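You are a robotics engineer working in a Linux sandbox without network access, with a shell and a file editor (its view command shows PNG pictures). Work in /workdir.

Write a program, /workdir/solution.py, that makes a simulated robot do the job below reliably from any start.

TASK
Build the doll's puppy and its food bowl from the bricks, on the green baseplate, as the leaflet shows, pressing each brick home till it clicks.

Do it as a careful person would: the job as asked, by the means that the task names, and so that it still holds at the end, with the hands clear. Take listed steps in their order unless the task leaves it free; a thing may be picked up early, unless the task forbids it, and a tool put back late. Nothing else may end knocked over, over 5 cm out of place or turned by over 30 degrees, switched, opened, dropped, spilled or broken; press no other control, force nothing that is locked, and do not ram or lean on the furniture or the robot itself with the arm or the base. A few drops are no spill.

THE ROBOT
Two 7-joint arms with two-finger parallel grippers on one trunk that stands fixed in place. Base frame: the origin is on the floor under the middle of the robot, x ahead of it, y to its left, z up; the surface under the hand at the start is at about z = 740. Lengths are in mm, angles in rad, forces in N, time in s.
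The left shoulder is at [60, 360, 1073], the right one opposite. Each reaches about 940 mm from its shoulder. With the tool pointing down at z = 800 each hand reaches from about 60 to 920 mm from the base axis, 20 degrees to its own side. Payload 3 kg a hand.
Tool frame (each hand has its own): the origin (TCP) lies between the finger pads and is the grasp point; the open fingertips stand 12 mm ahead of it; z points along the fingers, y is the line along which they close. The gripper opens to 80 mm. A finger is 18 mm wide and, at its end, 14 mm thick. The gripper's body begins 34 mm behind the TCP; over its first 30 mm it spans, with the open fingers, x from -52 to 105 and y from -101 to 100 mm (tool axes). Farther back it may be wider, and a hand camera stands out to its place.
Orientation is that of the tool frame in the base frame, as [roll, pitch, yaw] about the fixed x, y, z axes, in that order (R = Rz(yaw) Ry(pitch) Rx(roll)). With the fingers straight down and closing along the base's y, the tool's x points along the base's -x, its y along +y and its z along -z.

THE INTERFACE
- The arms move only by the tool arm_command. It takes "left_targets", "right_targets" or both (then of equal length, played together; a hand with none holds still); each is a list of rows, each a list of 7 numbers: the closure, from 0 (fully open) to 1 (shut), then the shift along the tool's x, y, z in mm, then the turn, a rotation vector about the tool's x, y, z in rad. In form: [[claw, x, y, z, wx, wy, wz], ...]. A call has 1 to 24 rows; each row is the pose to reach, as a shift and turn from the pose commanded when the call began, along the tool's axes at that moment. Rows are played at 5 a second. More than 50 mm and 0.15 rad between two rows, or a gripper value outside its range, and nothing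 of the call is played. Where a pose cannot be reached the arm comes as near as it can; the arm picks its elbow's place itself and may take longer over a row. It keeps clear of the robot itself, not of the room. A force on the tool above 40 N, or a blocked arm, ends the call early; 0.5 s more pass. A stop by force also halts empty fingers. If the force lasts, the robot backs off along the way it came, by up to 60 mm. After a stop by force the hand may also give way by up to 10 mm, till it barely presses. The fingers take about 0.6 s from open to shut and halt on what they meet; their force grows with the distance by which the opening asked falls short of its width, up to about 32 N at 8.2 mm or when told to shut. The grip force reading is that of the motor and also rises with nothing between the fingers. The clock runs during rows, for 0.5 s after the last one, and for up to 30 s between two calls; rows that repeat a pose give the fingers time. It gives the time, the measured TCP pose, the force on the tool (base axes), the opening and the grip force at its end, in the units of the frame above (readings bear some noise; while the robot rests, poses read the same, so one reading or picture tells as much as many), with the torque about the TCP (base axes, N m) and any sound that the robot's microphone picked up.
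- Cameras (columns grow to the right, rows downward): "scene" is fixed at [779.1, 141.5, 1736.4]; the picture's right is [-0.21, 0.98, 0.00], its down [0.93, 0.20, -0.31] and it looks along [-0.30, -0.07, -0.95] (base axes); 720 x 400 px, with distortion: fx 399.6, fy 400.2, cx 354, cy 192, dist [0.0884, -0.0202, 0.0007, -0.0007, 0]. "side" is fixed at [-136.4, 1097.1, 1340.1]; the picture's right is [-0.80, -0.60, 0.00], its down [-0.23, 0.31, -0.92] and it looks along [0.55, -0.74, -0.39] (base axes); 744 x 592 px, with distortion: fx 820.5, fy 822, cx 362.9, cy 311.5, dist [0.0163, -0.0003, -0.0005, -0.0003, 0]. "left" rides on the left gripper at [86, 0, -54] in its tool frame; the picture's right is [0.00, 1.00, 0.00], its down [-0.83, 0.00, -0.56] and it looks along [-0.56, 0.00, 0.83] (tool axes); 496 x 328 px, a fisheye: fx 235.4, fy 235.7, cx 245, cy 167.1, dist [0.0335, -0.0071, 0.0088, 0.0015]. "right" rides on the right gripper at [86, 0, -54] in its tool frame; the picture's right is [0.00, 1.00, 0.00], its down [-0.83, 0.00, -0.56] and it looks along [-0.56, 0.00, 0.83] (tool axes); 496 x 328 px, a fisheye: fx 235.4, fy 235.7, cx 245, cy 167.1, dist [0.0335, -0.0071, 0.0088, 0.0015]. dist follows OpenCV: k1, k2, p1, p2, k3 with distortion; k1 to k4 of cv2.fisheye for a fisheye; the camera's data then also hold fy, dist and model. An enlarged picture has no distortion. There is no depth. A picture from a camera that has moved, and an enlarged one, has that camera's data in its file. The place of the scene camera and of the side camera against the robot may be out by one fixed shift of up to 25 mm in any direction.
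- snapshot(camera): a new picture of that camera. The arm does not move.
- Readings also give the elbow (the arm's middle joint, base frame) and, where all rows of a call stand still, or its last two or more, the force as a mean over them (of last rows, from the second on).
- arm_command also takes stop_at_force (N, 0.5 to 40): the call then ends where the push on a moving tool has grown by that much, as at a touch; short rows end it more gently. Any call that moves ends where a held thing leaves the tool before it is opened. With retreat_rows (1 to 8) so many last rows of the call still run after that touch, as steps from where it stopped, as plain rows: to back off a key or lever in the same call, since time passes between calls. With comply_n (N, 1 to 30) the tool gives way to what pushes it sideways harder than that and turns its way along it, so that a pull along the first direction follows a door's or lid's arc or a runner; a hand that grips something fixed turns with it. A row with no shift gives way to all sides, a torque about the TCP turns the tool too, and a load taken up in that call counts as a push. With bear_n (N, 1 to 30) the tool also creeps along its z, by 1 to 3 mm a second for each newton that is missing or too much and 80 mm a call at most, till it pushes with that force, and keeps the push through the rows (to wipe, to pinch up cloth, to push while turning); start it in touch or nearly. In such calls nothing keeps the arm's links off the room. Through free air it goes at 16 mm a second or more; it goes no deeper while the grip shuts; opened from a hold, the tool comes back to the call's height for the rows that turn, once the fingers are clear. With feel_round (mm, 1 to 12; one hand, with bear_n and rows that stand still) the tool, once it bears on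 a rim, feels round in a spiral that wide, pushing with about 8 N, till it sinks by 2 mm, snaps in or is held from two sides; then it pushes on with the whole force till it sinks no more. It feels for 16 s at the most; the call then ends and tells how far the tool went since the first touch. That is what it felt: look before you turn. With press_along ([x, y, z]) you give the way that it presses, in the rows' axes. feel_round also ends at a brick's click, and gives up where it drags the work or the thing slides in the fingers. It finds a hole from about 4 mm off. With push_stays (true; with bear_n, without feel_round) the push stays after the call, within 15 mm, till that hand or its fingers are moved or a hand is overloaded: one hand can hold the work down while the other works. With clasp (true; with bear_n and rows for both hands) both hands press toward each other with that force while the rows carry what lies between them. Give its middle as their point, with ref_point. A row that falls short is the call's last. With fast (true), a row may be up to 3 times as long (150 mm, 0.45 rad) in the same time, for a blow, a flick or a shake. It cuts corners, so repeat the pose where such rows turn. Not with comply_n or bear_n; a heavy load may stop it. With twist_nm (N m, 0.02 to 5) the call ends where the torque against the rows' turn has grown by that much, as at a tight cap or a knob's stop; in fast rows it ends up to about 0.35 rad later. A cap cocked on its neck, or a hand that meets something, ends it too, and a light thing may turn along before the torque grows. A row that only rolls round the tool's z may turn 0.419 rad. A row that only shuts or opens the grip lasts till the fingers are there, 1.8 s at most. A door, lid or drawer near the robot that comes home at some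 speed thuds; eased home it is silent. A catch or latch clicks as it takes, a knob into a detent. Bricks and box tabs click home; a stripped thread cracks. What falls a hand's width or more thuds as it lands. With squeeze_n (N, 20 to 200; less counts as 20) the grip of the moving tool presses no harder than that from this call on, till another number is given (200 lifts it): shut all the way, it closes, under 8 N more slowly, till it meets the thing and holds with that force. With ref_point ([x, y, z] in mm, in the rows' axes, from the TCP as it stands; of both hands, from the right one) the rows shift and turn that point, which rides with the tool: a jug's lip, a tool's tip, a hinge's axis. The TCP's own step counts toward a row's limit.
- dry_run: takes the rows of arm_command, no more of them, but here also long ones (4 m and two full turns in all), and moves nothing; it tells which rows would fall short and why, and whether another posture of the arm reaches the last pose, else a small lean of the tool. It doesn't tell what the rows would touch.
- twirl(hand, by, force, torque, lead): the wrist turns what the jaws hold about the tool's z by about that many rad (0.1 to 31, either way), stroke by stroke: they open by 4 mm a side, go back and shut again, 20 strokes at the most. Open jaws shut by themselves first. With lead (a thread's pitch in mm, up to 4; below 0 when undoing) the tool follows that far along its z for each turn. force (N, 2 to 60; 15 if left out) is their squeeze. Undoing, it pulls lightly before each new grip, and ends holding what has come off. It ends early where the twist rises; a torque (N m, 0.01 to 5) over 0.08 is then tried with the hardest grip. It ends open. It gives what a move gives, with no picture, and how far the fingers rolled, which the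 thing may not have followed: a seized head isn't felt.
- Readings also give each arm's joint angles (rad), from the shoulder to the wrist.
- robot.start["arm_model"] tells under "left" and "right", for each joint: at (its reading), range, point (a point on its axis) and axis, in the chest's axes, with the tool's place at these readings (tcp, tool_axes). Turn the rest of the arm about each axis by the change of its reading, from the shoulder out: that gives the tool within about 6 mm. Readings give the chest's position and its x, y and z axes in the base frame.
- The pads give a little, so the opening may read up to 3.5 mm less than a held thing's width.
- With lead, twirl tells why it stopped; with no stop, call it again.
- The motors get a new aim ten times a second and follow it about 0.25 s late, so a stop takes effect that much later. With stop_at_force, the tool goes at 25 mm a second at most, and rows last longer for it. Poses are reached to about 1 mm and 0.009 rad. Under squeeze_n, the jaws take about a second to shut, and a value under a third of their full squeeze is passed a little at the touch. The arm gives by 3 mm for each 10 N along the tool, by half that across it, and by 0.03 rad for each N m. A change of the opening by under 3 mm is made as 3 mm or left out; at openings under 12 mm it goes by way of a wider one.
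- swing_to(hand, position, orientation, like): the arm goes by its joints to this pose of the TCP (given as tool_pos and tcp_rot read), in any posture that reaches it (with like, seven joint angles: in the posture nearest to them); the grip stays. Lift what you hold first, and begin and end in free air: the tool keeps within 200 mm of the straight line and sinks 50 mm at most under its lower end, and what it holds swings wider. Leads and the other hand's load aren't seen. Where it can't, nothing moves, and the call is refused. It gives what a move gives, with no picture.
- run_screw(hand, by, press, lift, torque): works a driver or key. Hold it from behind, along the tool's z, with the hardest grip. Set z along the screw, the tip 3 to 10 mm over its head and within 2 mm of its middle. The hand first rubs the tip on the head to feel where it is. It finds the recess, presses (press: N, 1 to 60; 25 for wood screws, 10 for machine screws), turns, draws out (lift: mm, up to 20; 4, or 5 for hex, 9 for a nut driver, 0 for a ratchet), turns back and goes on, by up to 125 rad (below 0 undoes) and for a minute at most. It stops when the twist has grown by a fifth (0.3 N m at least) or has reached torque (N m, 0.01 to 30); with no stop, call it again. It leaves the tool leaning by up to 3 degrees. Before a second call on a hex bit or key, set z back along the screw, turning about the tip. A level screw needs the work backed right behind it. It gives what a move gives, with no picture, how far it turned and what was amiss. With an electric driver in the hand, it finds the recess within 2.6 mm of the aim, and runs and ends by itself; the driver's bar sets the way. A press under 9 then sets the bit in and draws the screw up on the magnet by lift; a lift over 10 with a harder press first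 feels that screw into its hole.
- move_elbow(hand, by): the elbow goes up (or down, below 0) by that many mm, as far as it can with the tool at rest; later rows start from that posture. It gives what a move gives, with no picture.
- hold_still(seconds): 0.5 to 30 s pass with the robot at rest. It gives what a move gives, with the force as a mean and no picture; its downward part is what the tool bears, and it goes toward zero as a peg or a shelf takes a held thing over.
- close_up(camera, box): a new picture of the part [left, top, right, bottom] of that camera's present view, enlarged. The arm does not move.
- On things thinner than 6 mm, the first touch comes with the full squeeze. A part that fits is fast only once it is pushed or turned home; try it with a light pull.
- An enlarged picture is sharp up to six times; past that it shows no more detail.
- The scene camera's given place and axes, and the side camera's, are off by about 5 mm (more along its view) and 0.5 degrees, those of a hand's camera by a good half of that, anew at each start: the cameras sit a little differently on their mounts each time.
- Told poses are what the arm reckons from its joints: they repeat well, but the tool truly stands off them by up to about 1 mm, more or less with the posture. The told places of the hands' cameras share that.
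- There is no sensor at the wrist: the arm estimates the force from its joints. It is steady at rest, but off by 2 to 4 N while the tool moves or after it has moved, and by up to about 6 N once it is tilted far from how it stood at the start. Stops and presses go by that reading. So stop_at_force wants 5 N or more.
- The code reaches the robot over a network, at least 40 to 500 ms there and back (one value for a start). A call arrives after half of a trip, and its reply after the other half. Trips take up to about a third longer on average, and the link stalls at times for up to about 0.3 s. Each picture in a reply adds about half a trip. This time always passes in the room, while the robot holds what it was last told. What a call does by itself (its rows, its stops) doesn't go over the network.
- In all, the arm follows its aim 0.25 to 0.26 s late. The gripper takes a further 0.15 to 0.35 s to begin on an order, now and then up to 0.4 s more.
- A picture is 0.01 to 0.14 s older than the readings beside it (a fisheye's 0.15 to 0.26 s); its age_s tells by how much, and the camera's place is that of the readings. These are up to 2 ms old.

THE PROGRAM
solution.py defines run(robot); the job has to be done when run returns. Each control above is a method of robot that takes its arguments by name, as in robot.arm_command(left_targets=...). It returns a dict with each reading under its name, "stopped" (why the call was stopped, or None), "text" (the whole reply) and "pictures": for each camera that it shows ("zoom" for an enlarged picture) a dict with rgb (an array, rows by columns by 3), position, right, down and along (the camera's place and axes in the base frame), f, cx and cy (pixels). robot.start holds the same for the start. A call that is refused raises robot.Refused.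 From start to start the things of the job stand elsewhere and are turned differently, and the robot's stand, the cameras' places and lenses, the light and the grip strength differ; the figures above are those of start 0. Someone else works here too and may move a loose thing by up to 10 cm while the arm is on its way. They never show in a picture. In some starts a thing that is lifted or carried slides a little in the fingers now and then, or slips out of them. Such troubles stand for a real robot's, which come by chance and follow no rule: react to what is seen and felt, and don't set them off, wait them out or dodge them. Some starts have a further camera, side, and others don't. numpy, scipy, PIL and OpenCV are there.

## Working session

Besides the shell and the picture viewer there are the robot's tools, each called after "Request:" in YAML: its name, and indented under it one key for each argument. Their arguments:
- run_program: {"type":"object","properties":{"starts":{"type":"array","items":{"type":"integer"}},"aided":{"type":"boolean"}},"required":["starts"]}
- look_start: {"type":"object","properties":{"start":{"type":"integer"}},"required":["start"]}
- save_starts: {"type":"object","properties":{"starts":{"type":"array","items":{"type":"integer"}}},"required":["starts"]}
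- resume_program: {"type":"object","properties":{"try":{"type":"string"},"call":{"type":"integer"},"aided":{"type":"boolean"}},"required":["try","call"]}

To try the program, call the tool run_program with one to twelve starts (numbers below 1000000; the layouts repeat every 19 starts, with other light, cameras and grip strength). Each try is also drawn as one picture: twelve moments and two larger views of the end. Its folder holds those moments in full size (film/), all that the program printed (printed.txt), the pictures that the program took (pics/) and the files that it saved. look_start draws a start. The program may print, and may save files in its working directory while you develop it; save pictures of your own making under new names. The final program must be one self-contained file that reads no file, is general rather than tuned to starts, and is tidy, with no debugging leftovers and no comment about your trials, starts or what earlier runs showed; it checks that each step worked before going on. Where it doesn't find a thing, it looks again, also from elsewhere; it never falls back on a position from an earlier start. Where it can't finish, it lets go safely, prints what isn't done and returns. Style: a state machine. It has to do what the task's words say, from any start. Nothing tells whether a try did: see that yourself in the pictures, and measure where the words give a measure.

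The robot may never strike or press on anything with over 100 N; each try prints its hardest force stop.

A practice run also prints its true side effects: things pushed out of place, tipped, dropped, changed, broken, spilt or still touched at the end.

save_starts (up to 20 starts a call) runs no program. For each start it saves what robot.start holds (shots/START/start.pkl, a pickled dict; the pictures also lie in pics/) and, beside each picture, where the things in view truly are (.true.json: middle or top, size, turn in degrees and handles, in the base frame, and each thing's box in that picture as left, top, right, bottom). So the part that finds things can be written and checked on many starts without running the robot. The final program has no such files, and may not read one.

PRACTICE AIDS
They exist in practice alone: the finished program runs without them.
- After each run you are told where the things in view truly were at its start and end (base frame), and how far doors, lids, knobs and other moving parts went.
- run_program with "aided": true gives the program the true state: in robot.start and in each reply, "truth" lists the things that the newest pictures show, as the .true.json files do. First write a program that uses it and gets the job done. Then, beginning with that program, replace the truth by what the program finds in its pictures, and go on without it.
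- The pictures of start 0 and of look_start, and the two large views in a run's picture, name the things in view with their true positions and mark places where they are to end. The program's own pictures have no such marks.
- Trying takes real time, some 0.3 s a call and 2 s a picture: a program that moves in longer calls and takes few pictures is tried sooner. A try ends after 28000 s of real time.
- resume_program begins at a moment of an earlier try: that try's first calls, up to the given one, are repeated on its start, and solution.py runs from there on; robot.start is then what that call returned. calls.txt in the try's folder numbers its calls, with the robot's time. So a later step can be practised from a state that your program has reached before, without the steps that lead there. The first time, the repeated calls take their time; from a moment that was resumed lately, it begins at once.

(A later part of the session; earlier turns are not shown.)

View /workdir/v/scene0.png

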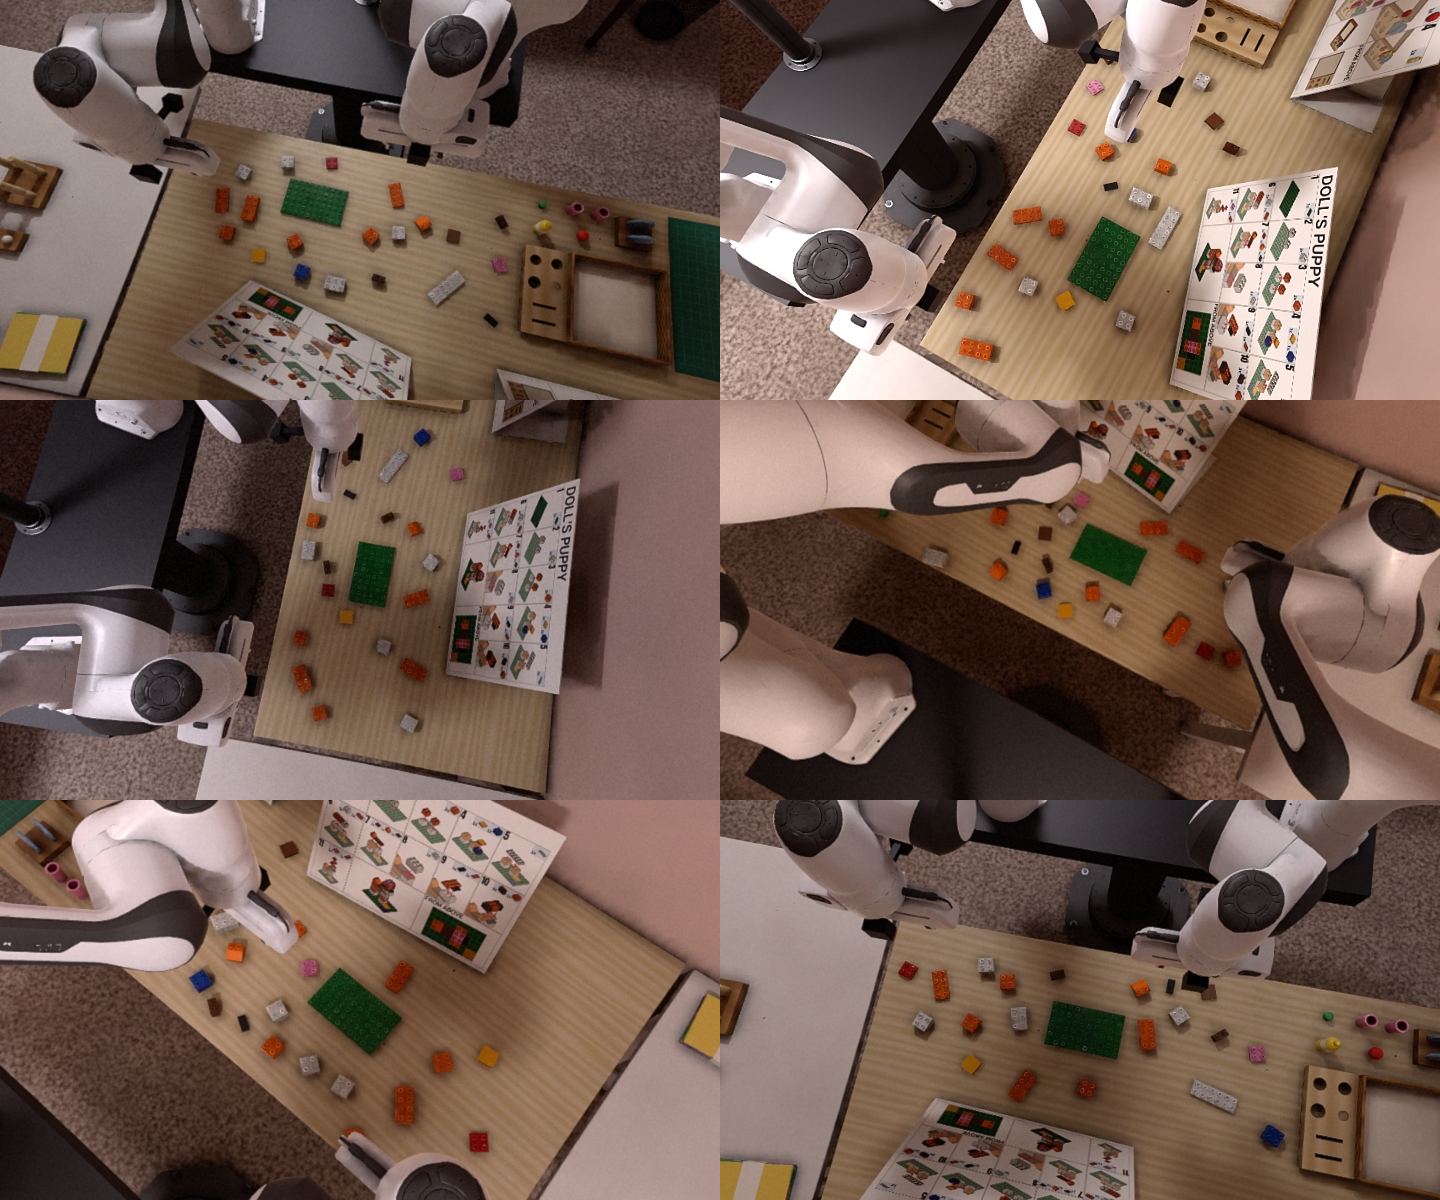

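View /workdir/v/scene6.png

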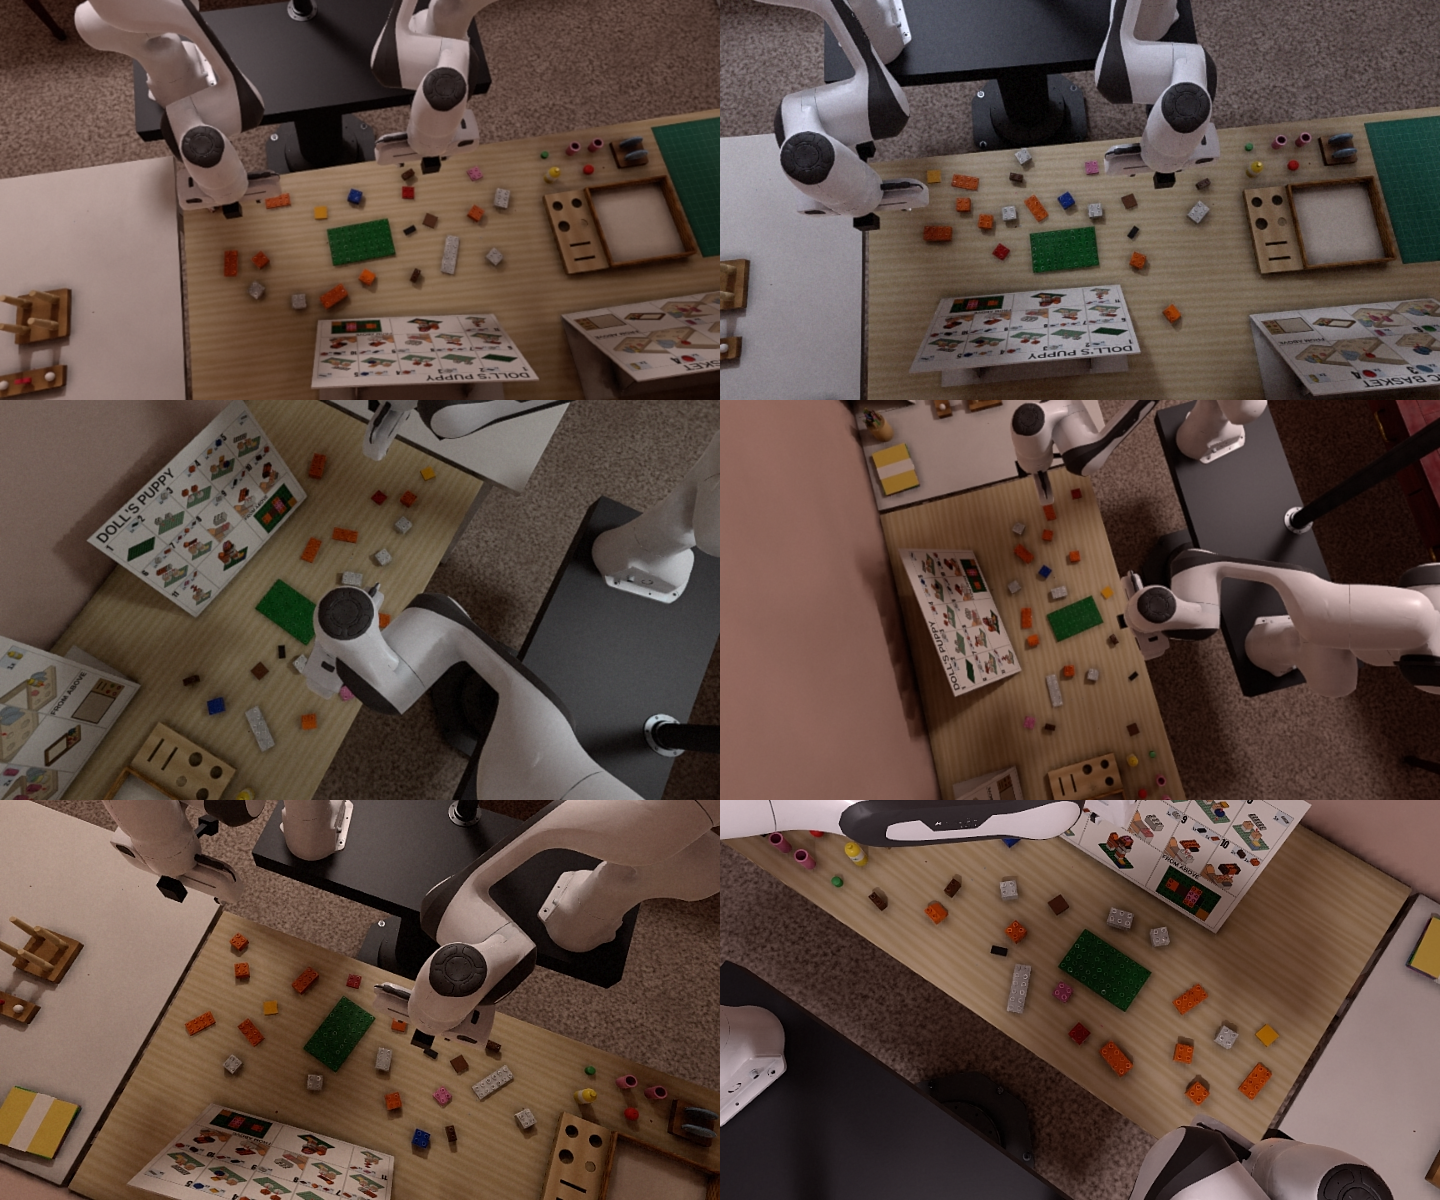

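View /workdir/v/scene12.png

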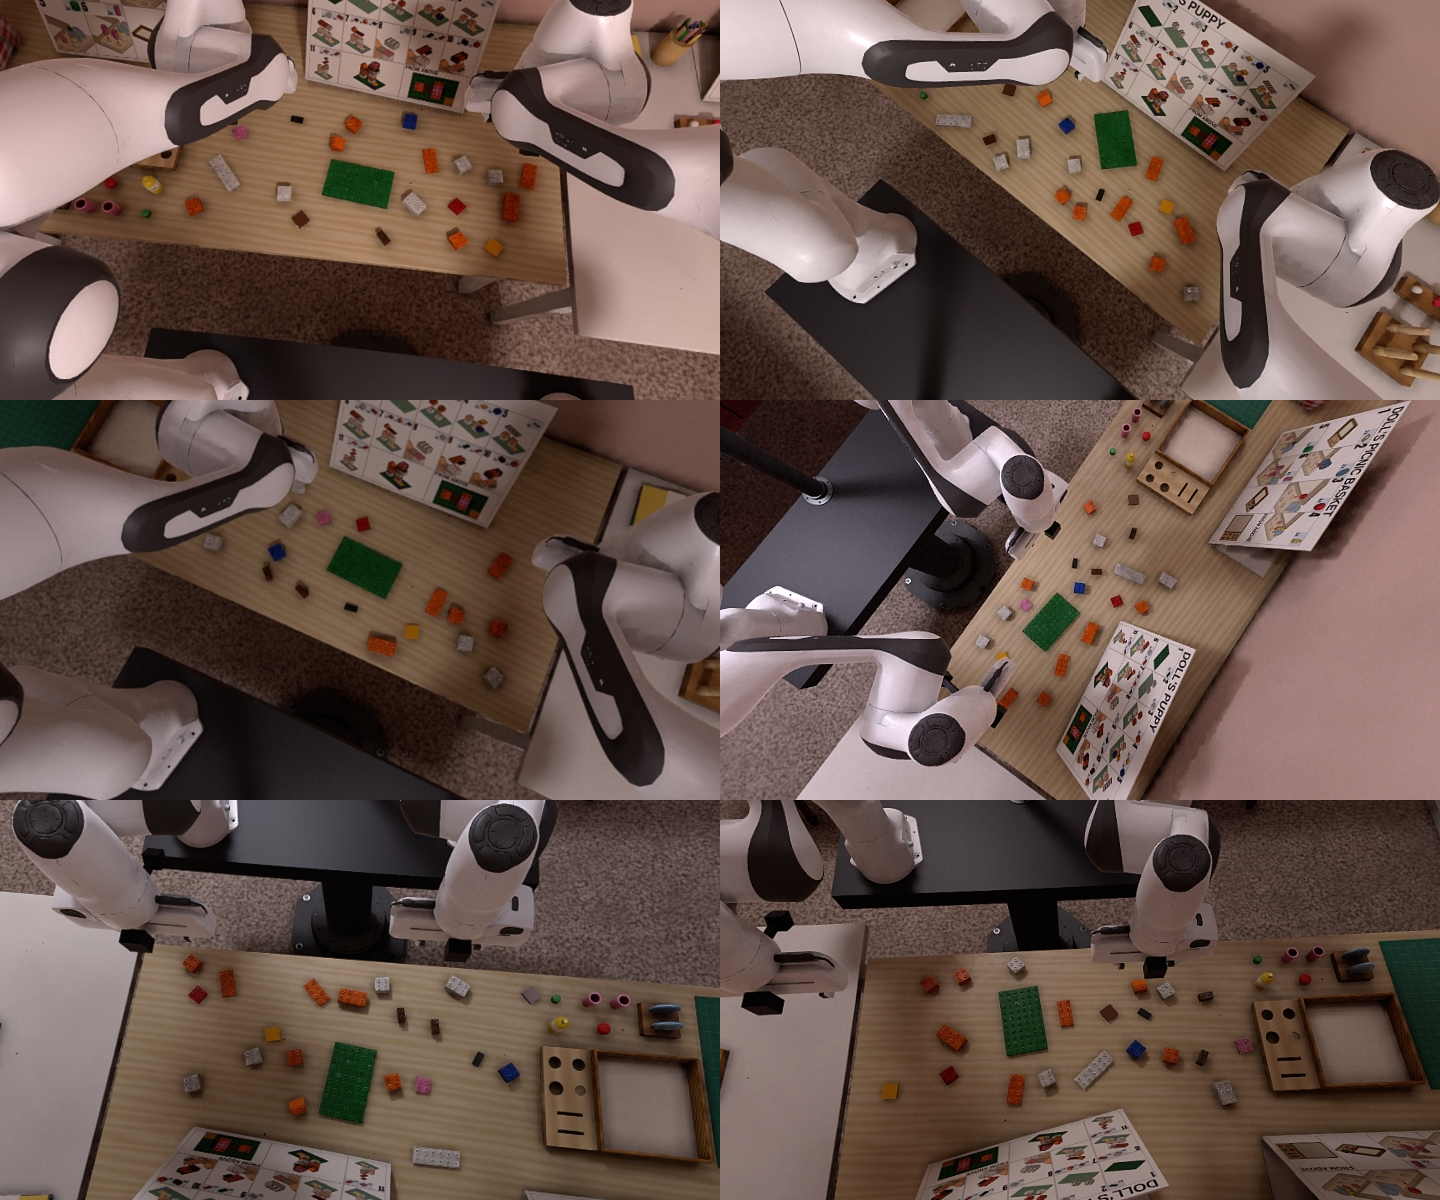

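```bash
cd /workdir; cat > solution.py <<'EOF'
from PIL import Image
def run(robot):
    print(dir(robot))
    def z(cam,box,name):
        r=robot.close_up(camera=cam,box=box)
        p=r['pictures']['zoom']
        print(name,{k:(v.shape if k=='rgb' else v) for k,v in p.items()}, r['t'] if 't' in r else None)
        print(r['text'])
        Image.fromarray(p['rgb']).save(name+'.png')
    z('side',[125,145,385,365],'leaf_all')
    z('side',[130,180,260,290],'leaf_a')
    z('side',[240,165,370,275],'leaf_b')
    z('side',[150,260,280,365],'leaf_c')
    z('side',[255,230,385,335],'leaf_d')
    z('left',[150,80,300,180],'l_a')
    z('left',[200,100,260,160],'l_b')
    z('left',[0,0,496,328],'l_c')
    z('scene',[200,140,360,300],'s_a')
EOF
```

```text
(no output)
```

Request:
run_program:
  starts: [0]
  aided: true

```text
start 0: the program ran to its end; ended at 4 s after 9 calls; force stops 0; side effects: none; picture: runs/002_start0/film.png
truly, at the start (base frame, mm): green base plate middle [515.0, -1.0, 745.0], turned -92.0 degrees; white two-by-two brick middle [478.0, -201.0, 752.0], turned -103.0 degrees; white two-by-two brick middle [554.0, 225.0, 752.0], turned -82.0 degrees; orange two-by-two brick middle [575.0, 158.0, 752.0], turned 146.0 degrees; orange two-by-two brick middle [628.0, -25.0, 752.0], turned 45.0 degrees; blue two-by-two brick middle [697.0, 10.0, 752.0], turned 172.0 degrees; yellow two-by-two building tile middle [678.0, -105.0, 743.0], turned 102.0 degrees; white two-by-six building plate middle [660.0, 362.0, 745.0], turned -41.0 degrees; orange two-by-four brick middle [568.0, -157.0, 752.0], turned 1.0 degrees; white two-by-two brick middle [426.0, -96.0, 752.0], turned -166.0 degrees; brown two-by-two building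 tile middle [531.0, 363.0, 743.0], turned 177.0 degrees; orange two-by-two sloped brick middle [515.0, 283.0, 752.0], turned -138.0 degrees; red two-by-two building plate middle [400.0, 18.0, 745.0], turned -73.0 degrees; white two-by-three brick middle [708.0, 95.0, 752.0], turned -91.0 degrees; orange two-by-four building plate middle [453.0, 204.0, 745.0], turned -159.0 degrees; black one-by-two building tile middle [712.0, 473.0, 743.0], turned 57.0 degrees
truly, at the end (base frame, mm): green base plate middle [515.0, -1.0, 745.0], turned -92.0 degrees; white two-by-two brick middle [478.0, -201.0, 752.0], turned -103.0 degrees; white two-by-two brick middle [554.0, 225.0, 752.0], turned -82.0 degrees; orange two-by-two brick middle [575.0, 158.0, 752.0], turned 146.0 degrees; orange two-by-two brick middle [628.0, -25.0, 752.0], turned 45.0 degrees; blue two-by-two brick middle [697.0, 10.0, 752.0], turned 172.0 degrees; yellow two-by-two building tile middle [678.0, -105.0, 743.0], turned 102.0 degrees; white two-by-six building plate middle [660.0, 362.0, 745.0], turned -41.0 degrees; orange two-by-four brick middle [568.0, -157.0, 752.0], turned 1.0 degrees; white two-by-two brick middle [426.0, -96.0, 752.0], turned -166.0 degrees; brown two-by-two building tile middle [531.0, 363.0, 743.0], turned 177.0 degrees; orange two-by-two sloped brick middle [515.0, 283.0, 752.0], turned -138.0 degrees; red two-by-two building plate middle [400.0, 18.0, 745.0], turned -73.0 degrees; white two-by-three brick middle [708.0, 95.0, 752.0], turned -91.0 degrees; orange two-by-four building plate middle [453.0, 204.0, 745.0], turned -159.0 degrees; black one-by-two building tile middle [712.0, 473.0, 743.0], turned 57.0 degrees
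y([-136.4, 1097.1, 1340.1]), 'right': array([-0.8012, -0.5984,  0.    ]), 'down': array([-0.2341,  0.3134, -0.9203]), 'along': array([ 0.5507, -0.7373, -0.3912]), 'f': 4412.8, 'cx': 1273.6, 'cy': 705.3, 'age_s': 0.111, 'rgb': (590, 744, 3)} None
5.38 times; it has an f, cx and cy of its own
leaf_b {'position': array([-136.4, 1097.1, 1340.1]), 'right': array([-0.8012, -0.5984,  0.    ]), 'down': array([-0.2341,  0.3134, -0.9203]), 'along': array([ 0.5507, -0.7373, -0.3912]), 'f': 4412.8, 'cx': 683.1, 'cy': 785.6, 'age_s': 0.087, 'rgb': (590, 744, 3)} None
5.38 times; it has an f, cx and cy of its own
leaf_c {'position': array([-136.4, 1097.1, 1340.1]), 'right': array([-0.8012, -0.5984,  0.    ]), 'down': array([-0.2341,  0.3134, -0.9203]), 'along': array([ 0.5507, -0.7373, -0.3912]), 'f': 4618.8, 'cx': 1203.5, 'cy': 289.2, 'age_s': 0.082, 'rgb': (590, 744, 3)} None
5.63 times; it has an f, cx and cy of its own
leaf_d {'position': array([-136.4, 1097.1, 1340.1]), 'right': array([-0.8012, -0.5984,  0.    ]), 'down': array([-0.2341,  0.3134, -0.9203]), 'along': array([ 0.5507, -0.7373, -0.3912]), 'f': 4618.8, 'cx': 613.2, 'cy': 457.9, 'age_s': 0.091, 'rgb': (590, 744, 3)} None
5.63 times; it has an f, cx and cy of its own
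l_a {'position': array([ 383.4,  207.3, 1138.7]), 'right': array([-0.0018,  1.    , -0.001 ]), 'down': array([0.8263, 0.0021, 0.5631]), 'along': array([ 5.631e-01,  2.000e-04, -8.263e-01]), 'f': 716.6, 'cx': 318.2, 'cy': 372.7, 'age_s': 0.208, 'rgb': (496, 496, 3)} None
3.04 times; it has an f, cx and cy of its own
l_b {'position': array([ 383.4,  207.3, 1138.7]), 'right': array([-0.0019,  1.    , -0.001 ]), 'down': array([0.8263, 0.0021, 0.5631]), 'along': array([ 5.631e-01,  2.000e-04, -8.263e-01]), 'f': 1850.3, 'cx': 370.6, 'cy': 548.8, 'age_s': 0.2, 'rgb': (496, 496, 3)} None
7.86 times; it has an f, cx and cy of its own
l_c {'position': array([ 383.4,  207.3, 1138.8]), 'right': array([-0.0018,  1.    , -0.001 ]), 'down': array([0.8263, 0.0021, 0.5632]), 'along': array([ 5.632e-01,  2.000e-04, -8.263e-01]), 'f': 115.7, 'cx': 247.8, 'cy': 247.8, 'age_s': 0.182, 'rgb': (496, 496, 3)} None
0.49 times; it has an f, cx and cy of its own
s_a {'position': array([ 779.1,  141.5, 1736.4]), 'right': array([-0.2095,  0.9778,  0.    ]), 'down': array([ 0.9294,  0.1991, -0.3108]), 'along': array([-0.3039, -0.0651, -0.9505]), 'f': 1001.4, 'cx': 542.7, 'cy': 129.9, 'age_s': 0.074, 'rgb': (399, 720, 3)} None
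2.51 times; it has an f, cx and cy of its own
```

```bash
cd /workdir; ls -R runs/002_start0; cat runs/002_start0/printed.txt | head -20; cat runs/002_start0/calls.txt; ls
```

```text
runs/002_start0:
calls.txt
film
film.png
l_a.png
l_b.png
l_c.png
leaf_a.png
leaf_all.png
leaf_b.png
leaf_c.png
leaf_d.png
pics
printed.txt
s_a.png
solution.py

runs/002_start0/film:
00_0s.png
01_0s.png
02_0s.png
03_0s.png
04_0s.png
05_0s.png
06_4s.png
07_4s.png
08_4s.png
09_4s.png
10_4s.png
11_4s.png

runs/002_start0/pics:
000_left.json
000_left.png
000_right.json
000_right.png
000_scene.json
000_scene.png
000_side.json
000_side.png
001_zoom.json
001_zoom.png
002_zoom.json
002_zoom.png
003_zoom.json
003_zoom.png
004_zoom.json
004_zoom.png
005_zoom.json
005_zoom.png
006_zoom.json
006_zoom.png
007_zoom.json
007_zoom.png
008_zoom.json
008_zoom.png
009_zoom.json
009_zoom.png
['Refused', '__class__', '__delattr__', '__dict__', '__dir__', '__doc__', '__eq__', '__firstlineno__', '__format__', '__ge__', '__getattr__', '__getattribute__', '__getstate__', '__gt__', '__hash__', '__init__', '__init_subclass__', '__le__', '__lt__', '__module__', '__ne__', '__new__', '__reduce__', '__reduce_ex__', '__repr__', '__setattr__', '__sizeof__', '__static_attributes__', '__str__', '__subclasshook__', '__weakref__', '_answer', '_n', 'start']
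leaf_all {'position': array([-136.4, 1097.1, 1340.1]), 'right': array([-0.8012, -0.5984,  0.    ]), 'down': array([-0.2341,  0.3134, -0.9203]), 'along': array([ 0.5507, -0.7373, -0.3912]), 'f': 2206.3, 'cx': 661.5, 'cy': 446.3, 'age_s': 0.069, 'rgb': (590, 744, 3)} None
2.69 times; it has an f, cx and cy of its own
leaf_a {'position': array([-136.4, 1097.1, 1340.1]), 'right': array([-0.8012, -0.5984,  0.    ]), 'down': array([-0.2341,  0.3134, -0.9203]), 'along': array([ 0.5507, -0.7373, -0.3912]), 'f': 4412.8, 'cx': 1273.6, 'cy': 705.3, 'age_s': 0.111, 'rgb': (590, 744, 3)} None
5.38 times; it has an f, cx and cy of its own
leaf_b {'position': array([-136.4, 1097.1, 1340.1]), 'right': array([-0.8012, -0.5984,  0.    ]), 'down': array([-0.2341,  0.3134, -0.9203]), 'along': array([ 0.5507, -0.7373, -0.3912]), 'f': 4412.8, 'cx': 683.1, 'cy': 785.6, 'age_s': 0.087, 'rgb': (590, 744, 3)} None
5.38 times; it has an f, cx and cy of its own
leaf_c {'position': array([-136.4, 1097.1, 1340.1]), 'right': array([-0.8012, -0.5984,  0.    ]), 'down': array([-0.2341,  0.3134, -0.9203]), 'along': array([ 0.5507, -0.7373, -0.3912]), 'f': 4618.8, 'cx': 1203.5, 'cy': 289.2, 'age_s': 0.082, 'rgb': (590, 744, 3)} None
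5.63 times; it has an f, cx and cy of its own
leaf_d {'position': array([-136.4, 1097.1, 1340.1]), 'right': array([-0.8012, -0.5984,  0.    ]), 'down': array([-0.2341,  0.3134, -0.9203]), 'along': array([ 0.5507, -0.7373, -0.3912]), 'f': 4618.8, 'cx': 613.2, 'cy': 457.9, 'age_s': 0.091, 'rgb': (590, 744, 3)} None
5.63 times; it has an f, cx and cy of its own
l_a {'position': array([ 383.4,  207.3, 1138.7]), 'right': array([-0.0018,  1.    , -0.001 ]), 'down': array([0.8263, 0.0021, 0.5631]), 'along': array([ 5.631e-01,  2.000e-04, -8.263e-01]), 'f': 716.6, 'cx': 318.2, 'cy': 372.7, 'age_s': 0.208, 'rgb': (496, 496, 3)} None
3.04 times; it has an f, cx and cy of its own
l_b {'position': array([ 383.4,  207.3, 1138.7]), 'right': array([-0.0019,  1.    , -0.001 ]), 'down': array([0.8263, 0.0021, 0.5631]), 'along': array([ 5.631e-01,  2.000e-04, -8.263e-01]), 'f': 1850.3, 'cx': 370.6, 'cy': 548.8, 'age_s': 0.2, 'rgb': (496, 496, 3)} None
7.86 times; it has an f, cx and cy of its own
l_c {'position': array([ 383.4,  207.3, 1138.8]), 'right': array([-0.0018,  1.    , -0.001 ]), 'down': array([0.8263, 0.0021, 0.5632]), 'along': array([ 5.632e-01,  2.000e-04, -8.263e-01]), 'f': 115.7, 'cx': 247.8, 'cy': 247.8, 'age_s': 0.182, 'rgb': (496, 496, 3)} None
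0.49 times; it has an f, cx and cy of its own
s_a {'position': array([ 779.1,  141.5, 1736.4]), 'right': array([-0.2095,  0.9778,  0.    ]), 'down': array([ 0.9294,  0.1991, -0.3108]), 'along': array([-0.3039, -0.0651, -0.9505]), 'f': 1001.4, 'cx': 542.7, 'cy': 129.9, 'age_s': 0.074, 'rgb': (399, 720, 3)} None
2.51 times; it has an f, cx and cy of its own
1 0.1 s close_up
2 0.6 s close_up
3 1.1 s close_up
4 1.7 s close_up
5 2.3 s close_up
6 2.8 s close_up
7 3.3 s close_up
8 3.7 s close_up
9 4.2 s close_up
pics
runs
shots
solution.py
start0
v
```

View /workdir/runs/002_start0/film.png

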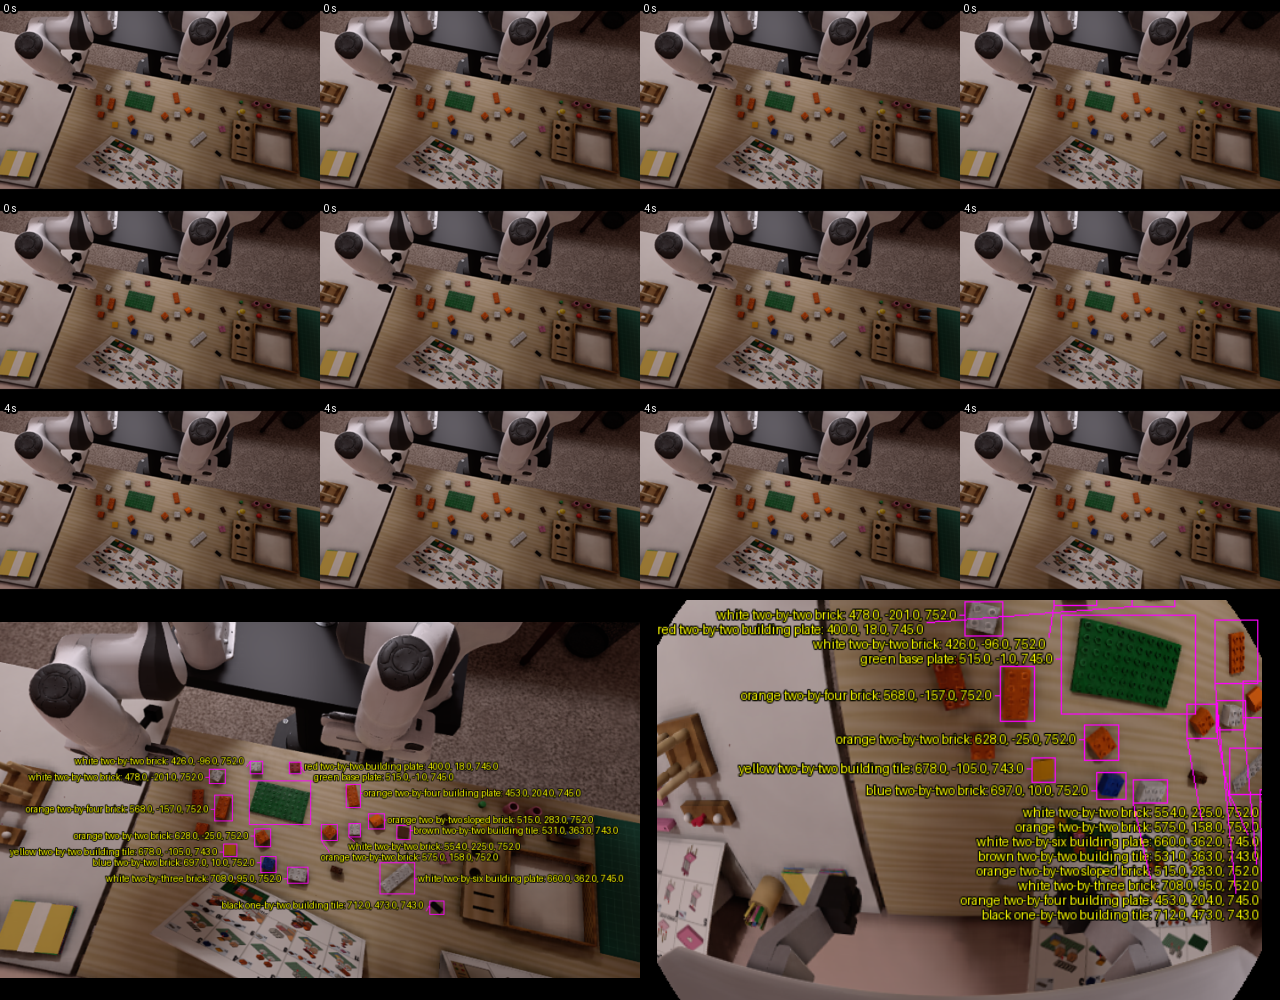

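```bash
cd /workdir; python3 -c "
from PIL import Image
o=Image.new('RGB',(1488,1180))
for n,k in enumerate('abcd'): o.paste(Image.open(f'runs/002_start0/leaf_{k}.png'),(744*(n%2),590*(n//2)))
o.save('v/leaf.png')
o=Image.new('RGB',(1488,496))
for n,k in enumerate('abc'): o.paste(Image.open(f'runs/002_start0/l_{k}.png'),(496*n,0))
o.save('v/l.png')
"
```

```text
(no output)
```

View /workdir/v/leaf.png

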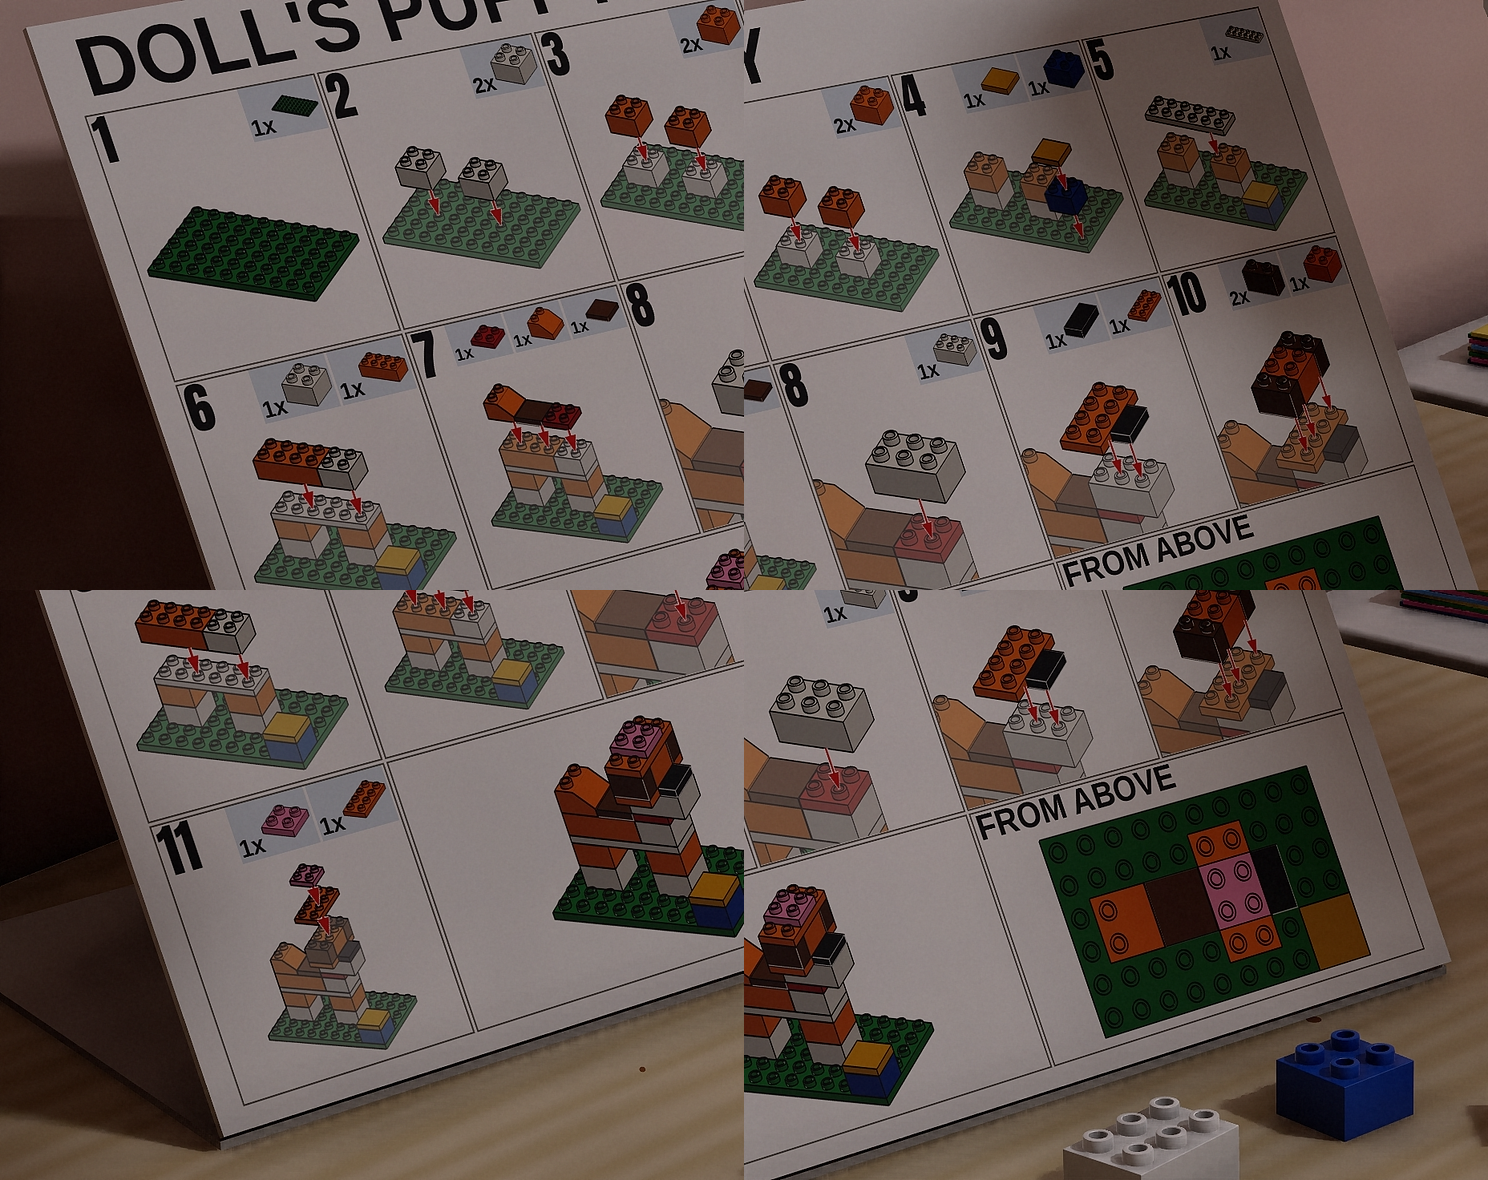

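View /workdir/v/l.png

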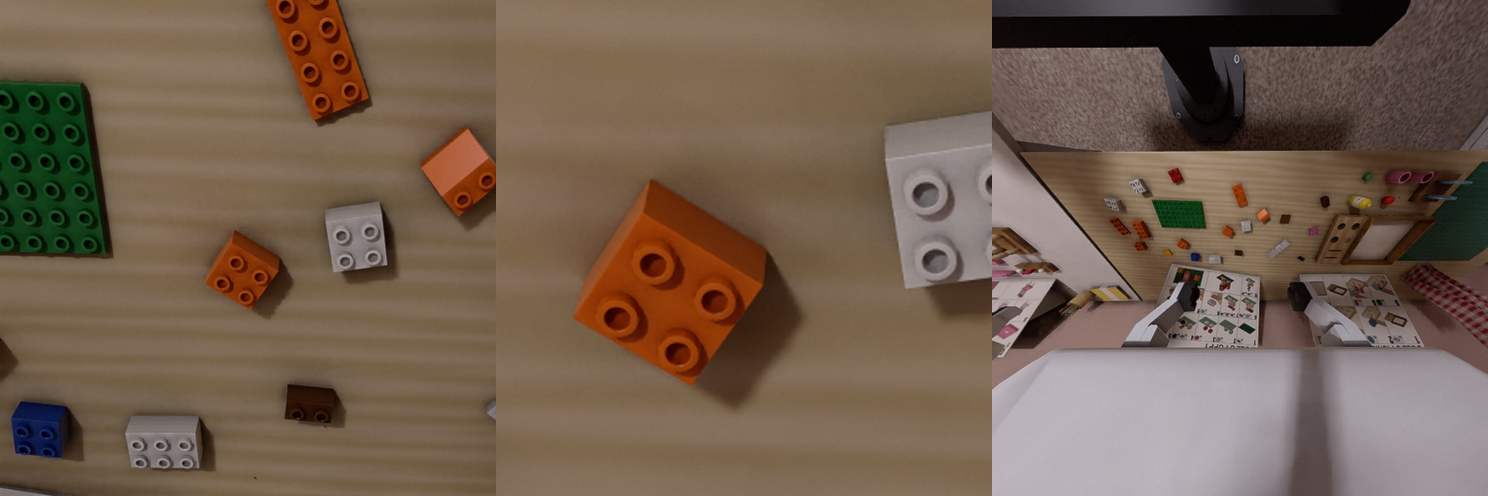

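```bash
cd /workdir; cat > base.py <<'EOF'
import time, pickle
import numpy as np, cv2
from scipy.spatial.transform import Rotation as Rot
from PIL import Image
np.set_printoptions(precision=2,suppress=True,linewidth=200)
def down(yaw):
    return Rot.from_euler('z',yaw).as_matrix()@np.diag([-1.,1,-1])
class Arm:
    def __init__(s,robot,hand,r=None):
        s.robot=robot;s.hand=hand;s.claw=0;s.read(r or robot.start)
    def read(s,r):
        s.r=r
        s.p=np.array(r[s.hand+'_tool_pos']);s.R=Rot.from_euler('xyz',r[s.hand+'_tcp_rot']).as_matrix()
        s.w=r[s.hand+'_width'];s.F=np.array(r[s.hand+'_wrist_force']);s.q=np.array(r[s.hand+'_joint angles'])
    def cmd(s,rows,**k):
        t=time.time()
        r=s.robot.arm_command(**{s.hand+'_targets':[[float(x) for x in q] for q in rows]},**k);s.read(r)
        print('cmd',len(rows),k,'t',r['t'],'p',s.p,'rpy',r[s.hand+'_tcp_rot'],'F',s.F,'w',s.w,r['stopped'],list(r['pictures']),'real %.1f'%(time.time()-t))
        return r
    def go(s,p,R=None,step=40,**k):
        R=s.R if R is None else R
        while True:
            d=s.R.T@(np.array(p)-s.p);w=Rot.from_matrix(s.R.T@R).as_rotvec()
            n=int(max(1,np.ceil(np.linalg.norm(d)/step),np.ceil(np.linalg.norm(w)/.14)))
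            r=s.cmd([[s.claw,*(d*i/n),*(w*i/n)] for i in range(1,min(n,24)+1)],**k)
            if n<=24: return r
    def zoom(s,box,name=None):
        t=time.time()
        r=s.robot.close_up(camera=s.hand,box=[float(b) for b in box]);p=r['pictures']['zoom']
        print('zoom',box,p['f'],p['cx'],p['cy'],p['rgb'].shape,'real %.1f'%(time.time()-t),list(r.keys()))
        if name: Image.fromarray(p['rgb']).save(name+'.png')
        return p
EOF
cat > e1.py <<'EOF'
def run(robot):
    a=Arm(robot,'left')
    r=a.go([600,100,1000],down(0))
    print(r['text'])
    r=a.go([600,100,1000],down(0))
    r=a.go([600,100,1000],down(0))
    r=a.go([640,0,980],Rot.from_euler('y',-0.5).as_matrix()@down(0))
    print(r['text'])
    Image.fromarray(r['pictures']['left']['rgb']).save('full.png') if 'left' in r['pictures'] else None
    a.zoom([100,20,400,320],'leaf')
    for i,x in enumerate([130,210,290]):
        for j,y in enumerate([60,140,220]):
            a.zoom([x-10,y-10,x+90,y+90],f'leaf{i}{j}')
    r=a.go([575,158,830],down(0))
    a.zoom([145,60,345,260],'near')
    a.zoom([145,160,345,328],'near2')
    a.claw=1
    r=a.cmd([[1,0,0,0,0,0,0]])
    print(r['text'])
    a.zoom([145,160,345,328],'near3')
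    print(robot.dry_run(left_targets=[[0,-400,-300,0,0,0,0]]))
    print(robot.snapshot(camera='left')['text'])
    print(robot.hold_still(seconds=.5)['text'])
EOF
cat base.py e1.py > solution.py
```

```text
(no output)
```

Request:
run_program:
  starts: [0]
  aided: true

```text
start 0: the program ran to its end; ended at 16 s after 22 calls; force stops 0; side effects: none; picture: runs/003_start0/film.png
truly, at the start (base frame, mm): green base plate middle [515.0, -1.0, 745.0], turned -92.0 degrees; white two-by-two brick middle [478.0, -201.0, 752.0], turned -103.0 degrees; white two-by-two brick middle [554.0, 225.0, 752.0], turned -82.0 degrees; orange two-by-two brick middle [575.0, 158.0, 752.0], turned 146.0 degrees; orange two-by-two brick middle [628.0, -25.0, 752.0], turned 45.0 degrees; blue two-by-two brick middle [697.0, 10.0, 752.0], turned 172.0 degrees; yellow two-by-two building tile middle [678.0, -105.0, 743.0], turned 102.0 degrees; white two-by-six building plate middle [660.0, 362.0, 745.0], turned -41.0 degrees; orange two-by-four brick middle [568.0, -157.0, 752.0], turned 1.0 degrees; white two-by-two brick middle [426.0, -96.0, 752.0], turned -166.0 degrees; brown two-by-two building tile middle [531.0, 363.0, 743.0], turned 177.0 degrees; orange two-by-two sloped brick middle [515.0, 283.0, 752.0], turned -138.0 degrees; red two-by-two building plate middle [400.0, 18.0, 745.0], turned -73.0 degrees; white two-by-three brick middle [708.0, 95.0, 752.0], turned -91.0 degrees; orange two-by-four building plate middle [453.0, 204.0, 745.0], turned -159.0 degrees; black one-by-two building tile middle [712.0, 473.0, 743.0], turned 57.0 degrees
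truly, at the end (base frame, mm): green base plate middle [515.0, -1.0, 745.0], turned -92.0 degrees; white two-by-two brick middle [478.0, -201.0, 752.0], turned -103.0 degrees; white two-by-two brick middle [554.0, 225.0, 752.0], turned -82.0 degrees; orange two-by-two brick middle [575.0, 158.0, 752.0], turned 146.0 degrees; orange two-by-two brick middle [628.0, -25.0, 752.0], turned 45.0 degrees; blue two-by-two brick middle [697.0, 10.0, 752.0], turned 172.0 degrees; yellow two-by-two building tile middle [678.0, -105.0, 743.0], turned 102.0 degrees; white two-by-six building plate middle [660.0, 362.0, 745.0], turned -41.0 degrees; orange two-by-four brick middle [568.0, -157.0, 752.0], turned 1.0 degrees; white two-by-two brick middle [426.0, -96.0, 752.0], turned -166.0 degrees; brown two-by-two building tile middle [531.0, 363.0, 743.0], turned 177.0 degrees; orange two-by-two sloped brick middle [515.0, 283.0, 752.0], turned -138.0 degrees; red two-by-two building plate middle [400.0, 18.0, 745.0], turned -73.0 degrees; white two-by-three brick middle [708.0, 95.0, 752.0], turned -91.0 degrees; orange two-by-four building plate middle [453.0, 204.0, 745.0], turned -159.0 degrees; black one-by-two building tile middle [712.0, 473.0, 743.0], turned 57.0 degrees
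-by-two brick', 'centre': [697.0, 10.0, 752.0], 'size': [32.0, 32.0, 23.0], 'yaw': 172.0, 'tilt': 0, 'foot_top_z': [740.0, 763.0]}, {'name': 'yellow two-by-two building tile', 'centre': [678.0, -105.0, 743.0], 'size': [32.0, 32.0, 6.0], 'yaw': 102.0, 'tilt': 0, 'foot_top_z': [740.0, 746.0]}, {'name': 'white two-by-six building plate', 'centre': [660.0, 362.0, 745.0], 'size': [96.0, 32.0, 11.0], 'yaw': -41.0, 'tilt': 0, 'foot_top_z': [740.0, 751.0]}, {'name': 'orange two-by-four brick', 'centre': [568.0, -157.0, 752.0], 'size': [64.0, 32.0, 23.0], 'yaw': 1.0, 'tilt': 0, 'foot_top_z': [740.0, 763.0]}, {'name': 'white two-by-two brick', 'centre': [426.0, -96.0, 752.0], 'size': [32.0, 32.0, 23.0], 'yaw': -166.0, 'tilt': 0, 'foot_top_z': [740.0, 763.0]}, {'name': 'brown two-by-two building tile', 'centre': [531.0, 363.0, 743.0], 'size': [32.0, 32.0, 6.0], 'yaw': 177.0, 'tilt': 0, 'foot_top_z': [740.0, 746.0]}, {'name': 'orange two-by-two sloped brick', 'centre': [515.0, 283.0, 752.0], 'size': [32.0, 32.0, 23.0], 'yaw': -138.0, 'tilt': 0, 'foot_top_z': [740.0, 763.0]}, {'name': 'red two-by-two building plate', 'centre': [400.0, 18.0, 745.0], 'size': [32.0, 32.0, 11.0], 'yaw': -73.0, 'tilt': 0, 'foot_top_z': [740.0, 751.0]}, {'name': 'white two-by-three brick', 'centre': [708.0, 95.0, 752.0], 'size': [48.0, 32.0, 23.0], 'yaw': -91.0, 'tilt': 0, 'foot_top_z': [740.0, 763.0]}, {'name': 'orange two-by-four building plate', 'centre': [453.0, 204.0, 745.0], 'size': [64.0, 32.0, 11.0], 'yaw': -159.0, 'tilt': 0, 'foot_top_z': [740.0, 751.0]}, {'name': 'black one-by-two building tile', 'centre': [712.0, 473.0, 743.0], 'size': [32.0, 16.0, 6.0], 'yaw': 57.0, 'tilt': 0, 'foot_top_z': [740.0, 746.0]}], 'pictures': {}}
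taken
t: 16.2
left_tool_pos: [575.6, 157.8, 829.7]
left_tcp_rot: [3.138, 0.005, 3.136]
left_wrist_force: [-0.4, 1.0, -0.4]
left_mean force: [-0.44, 1.0, -0.39]
left_torque: [-0.15, 0.06, 0.09]
left_width: 0.0
left_grasp_force: 25.1
left_joint angles: [0.134, 0.428, 0.229, 2.203, -0.199, 0.527, 0.51]
left_elbow: [260.0, 313.8, 1327.0]
right_tool_pos: [579.5, -228.8, 1044.0]
right_tcp_rot: [-3.14, 0.0, -3.136]
right_wrist_force: [-0.9, -0.3, -1.2]
right_mean force: [-0.78, -0.24, -1.27]
right_torque: [-0.1, 0.04, 0.05]
right_width: 79.9
right_grasp_force: 0.1
right_joint angles: [0.173, -0.007, 0.075, 2.15, -0.002, 1.0, 0.244]
right_elbow: [138.0, -340.0, 1389.9]
chest position: [-0.0, 0.0, 1072.9]
chest axes: [[1.0, 0.0, 0.0], [0.0, 1.0, 0.0], [0.0, 0.0, 1.0]]
```

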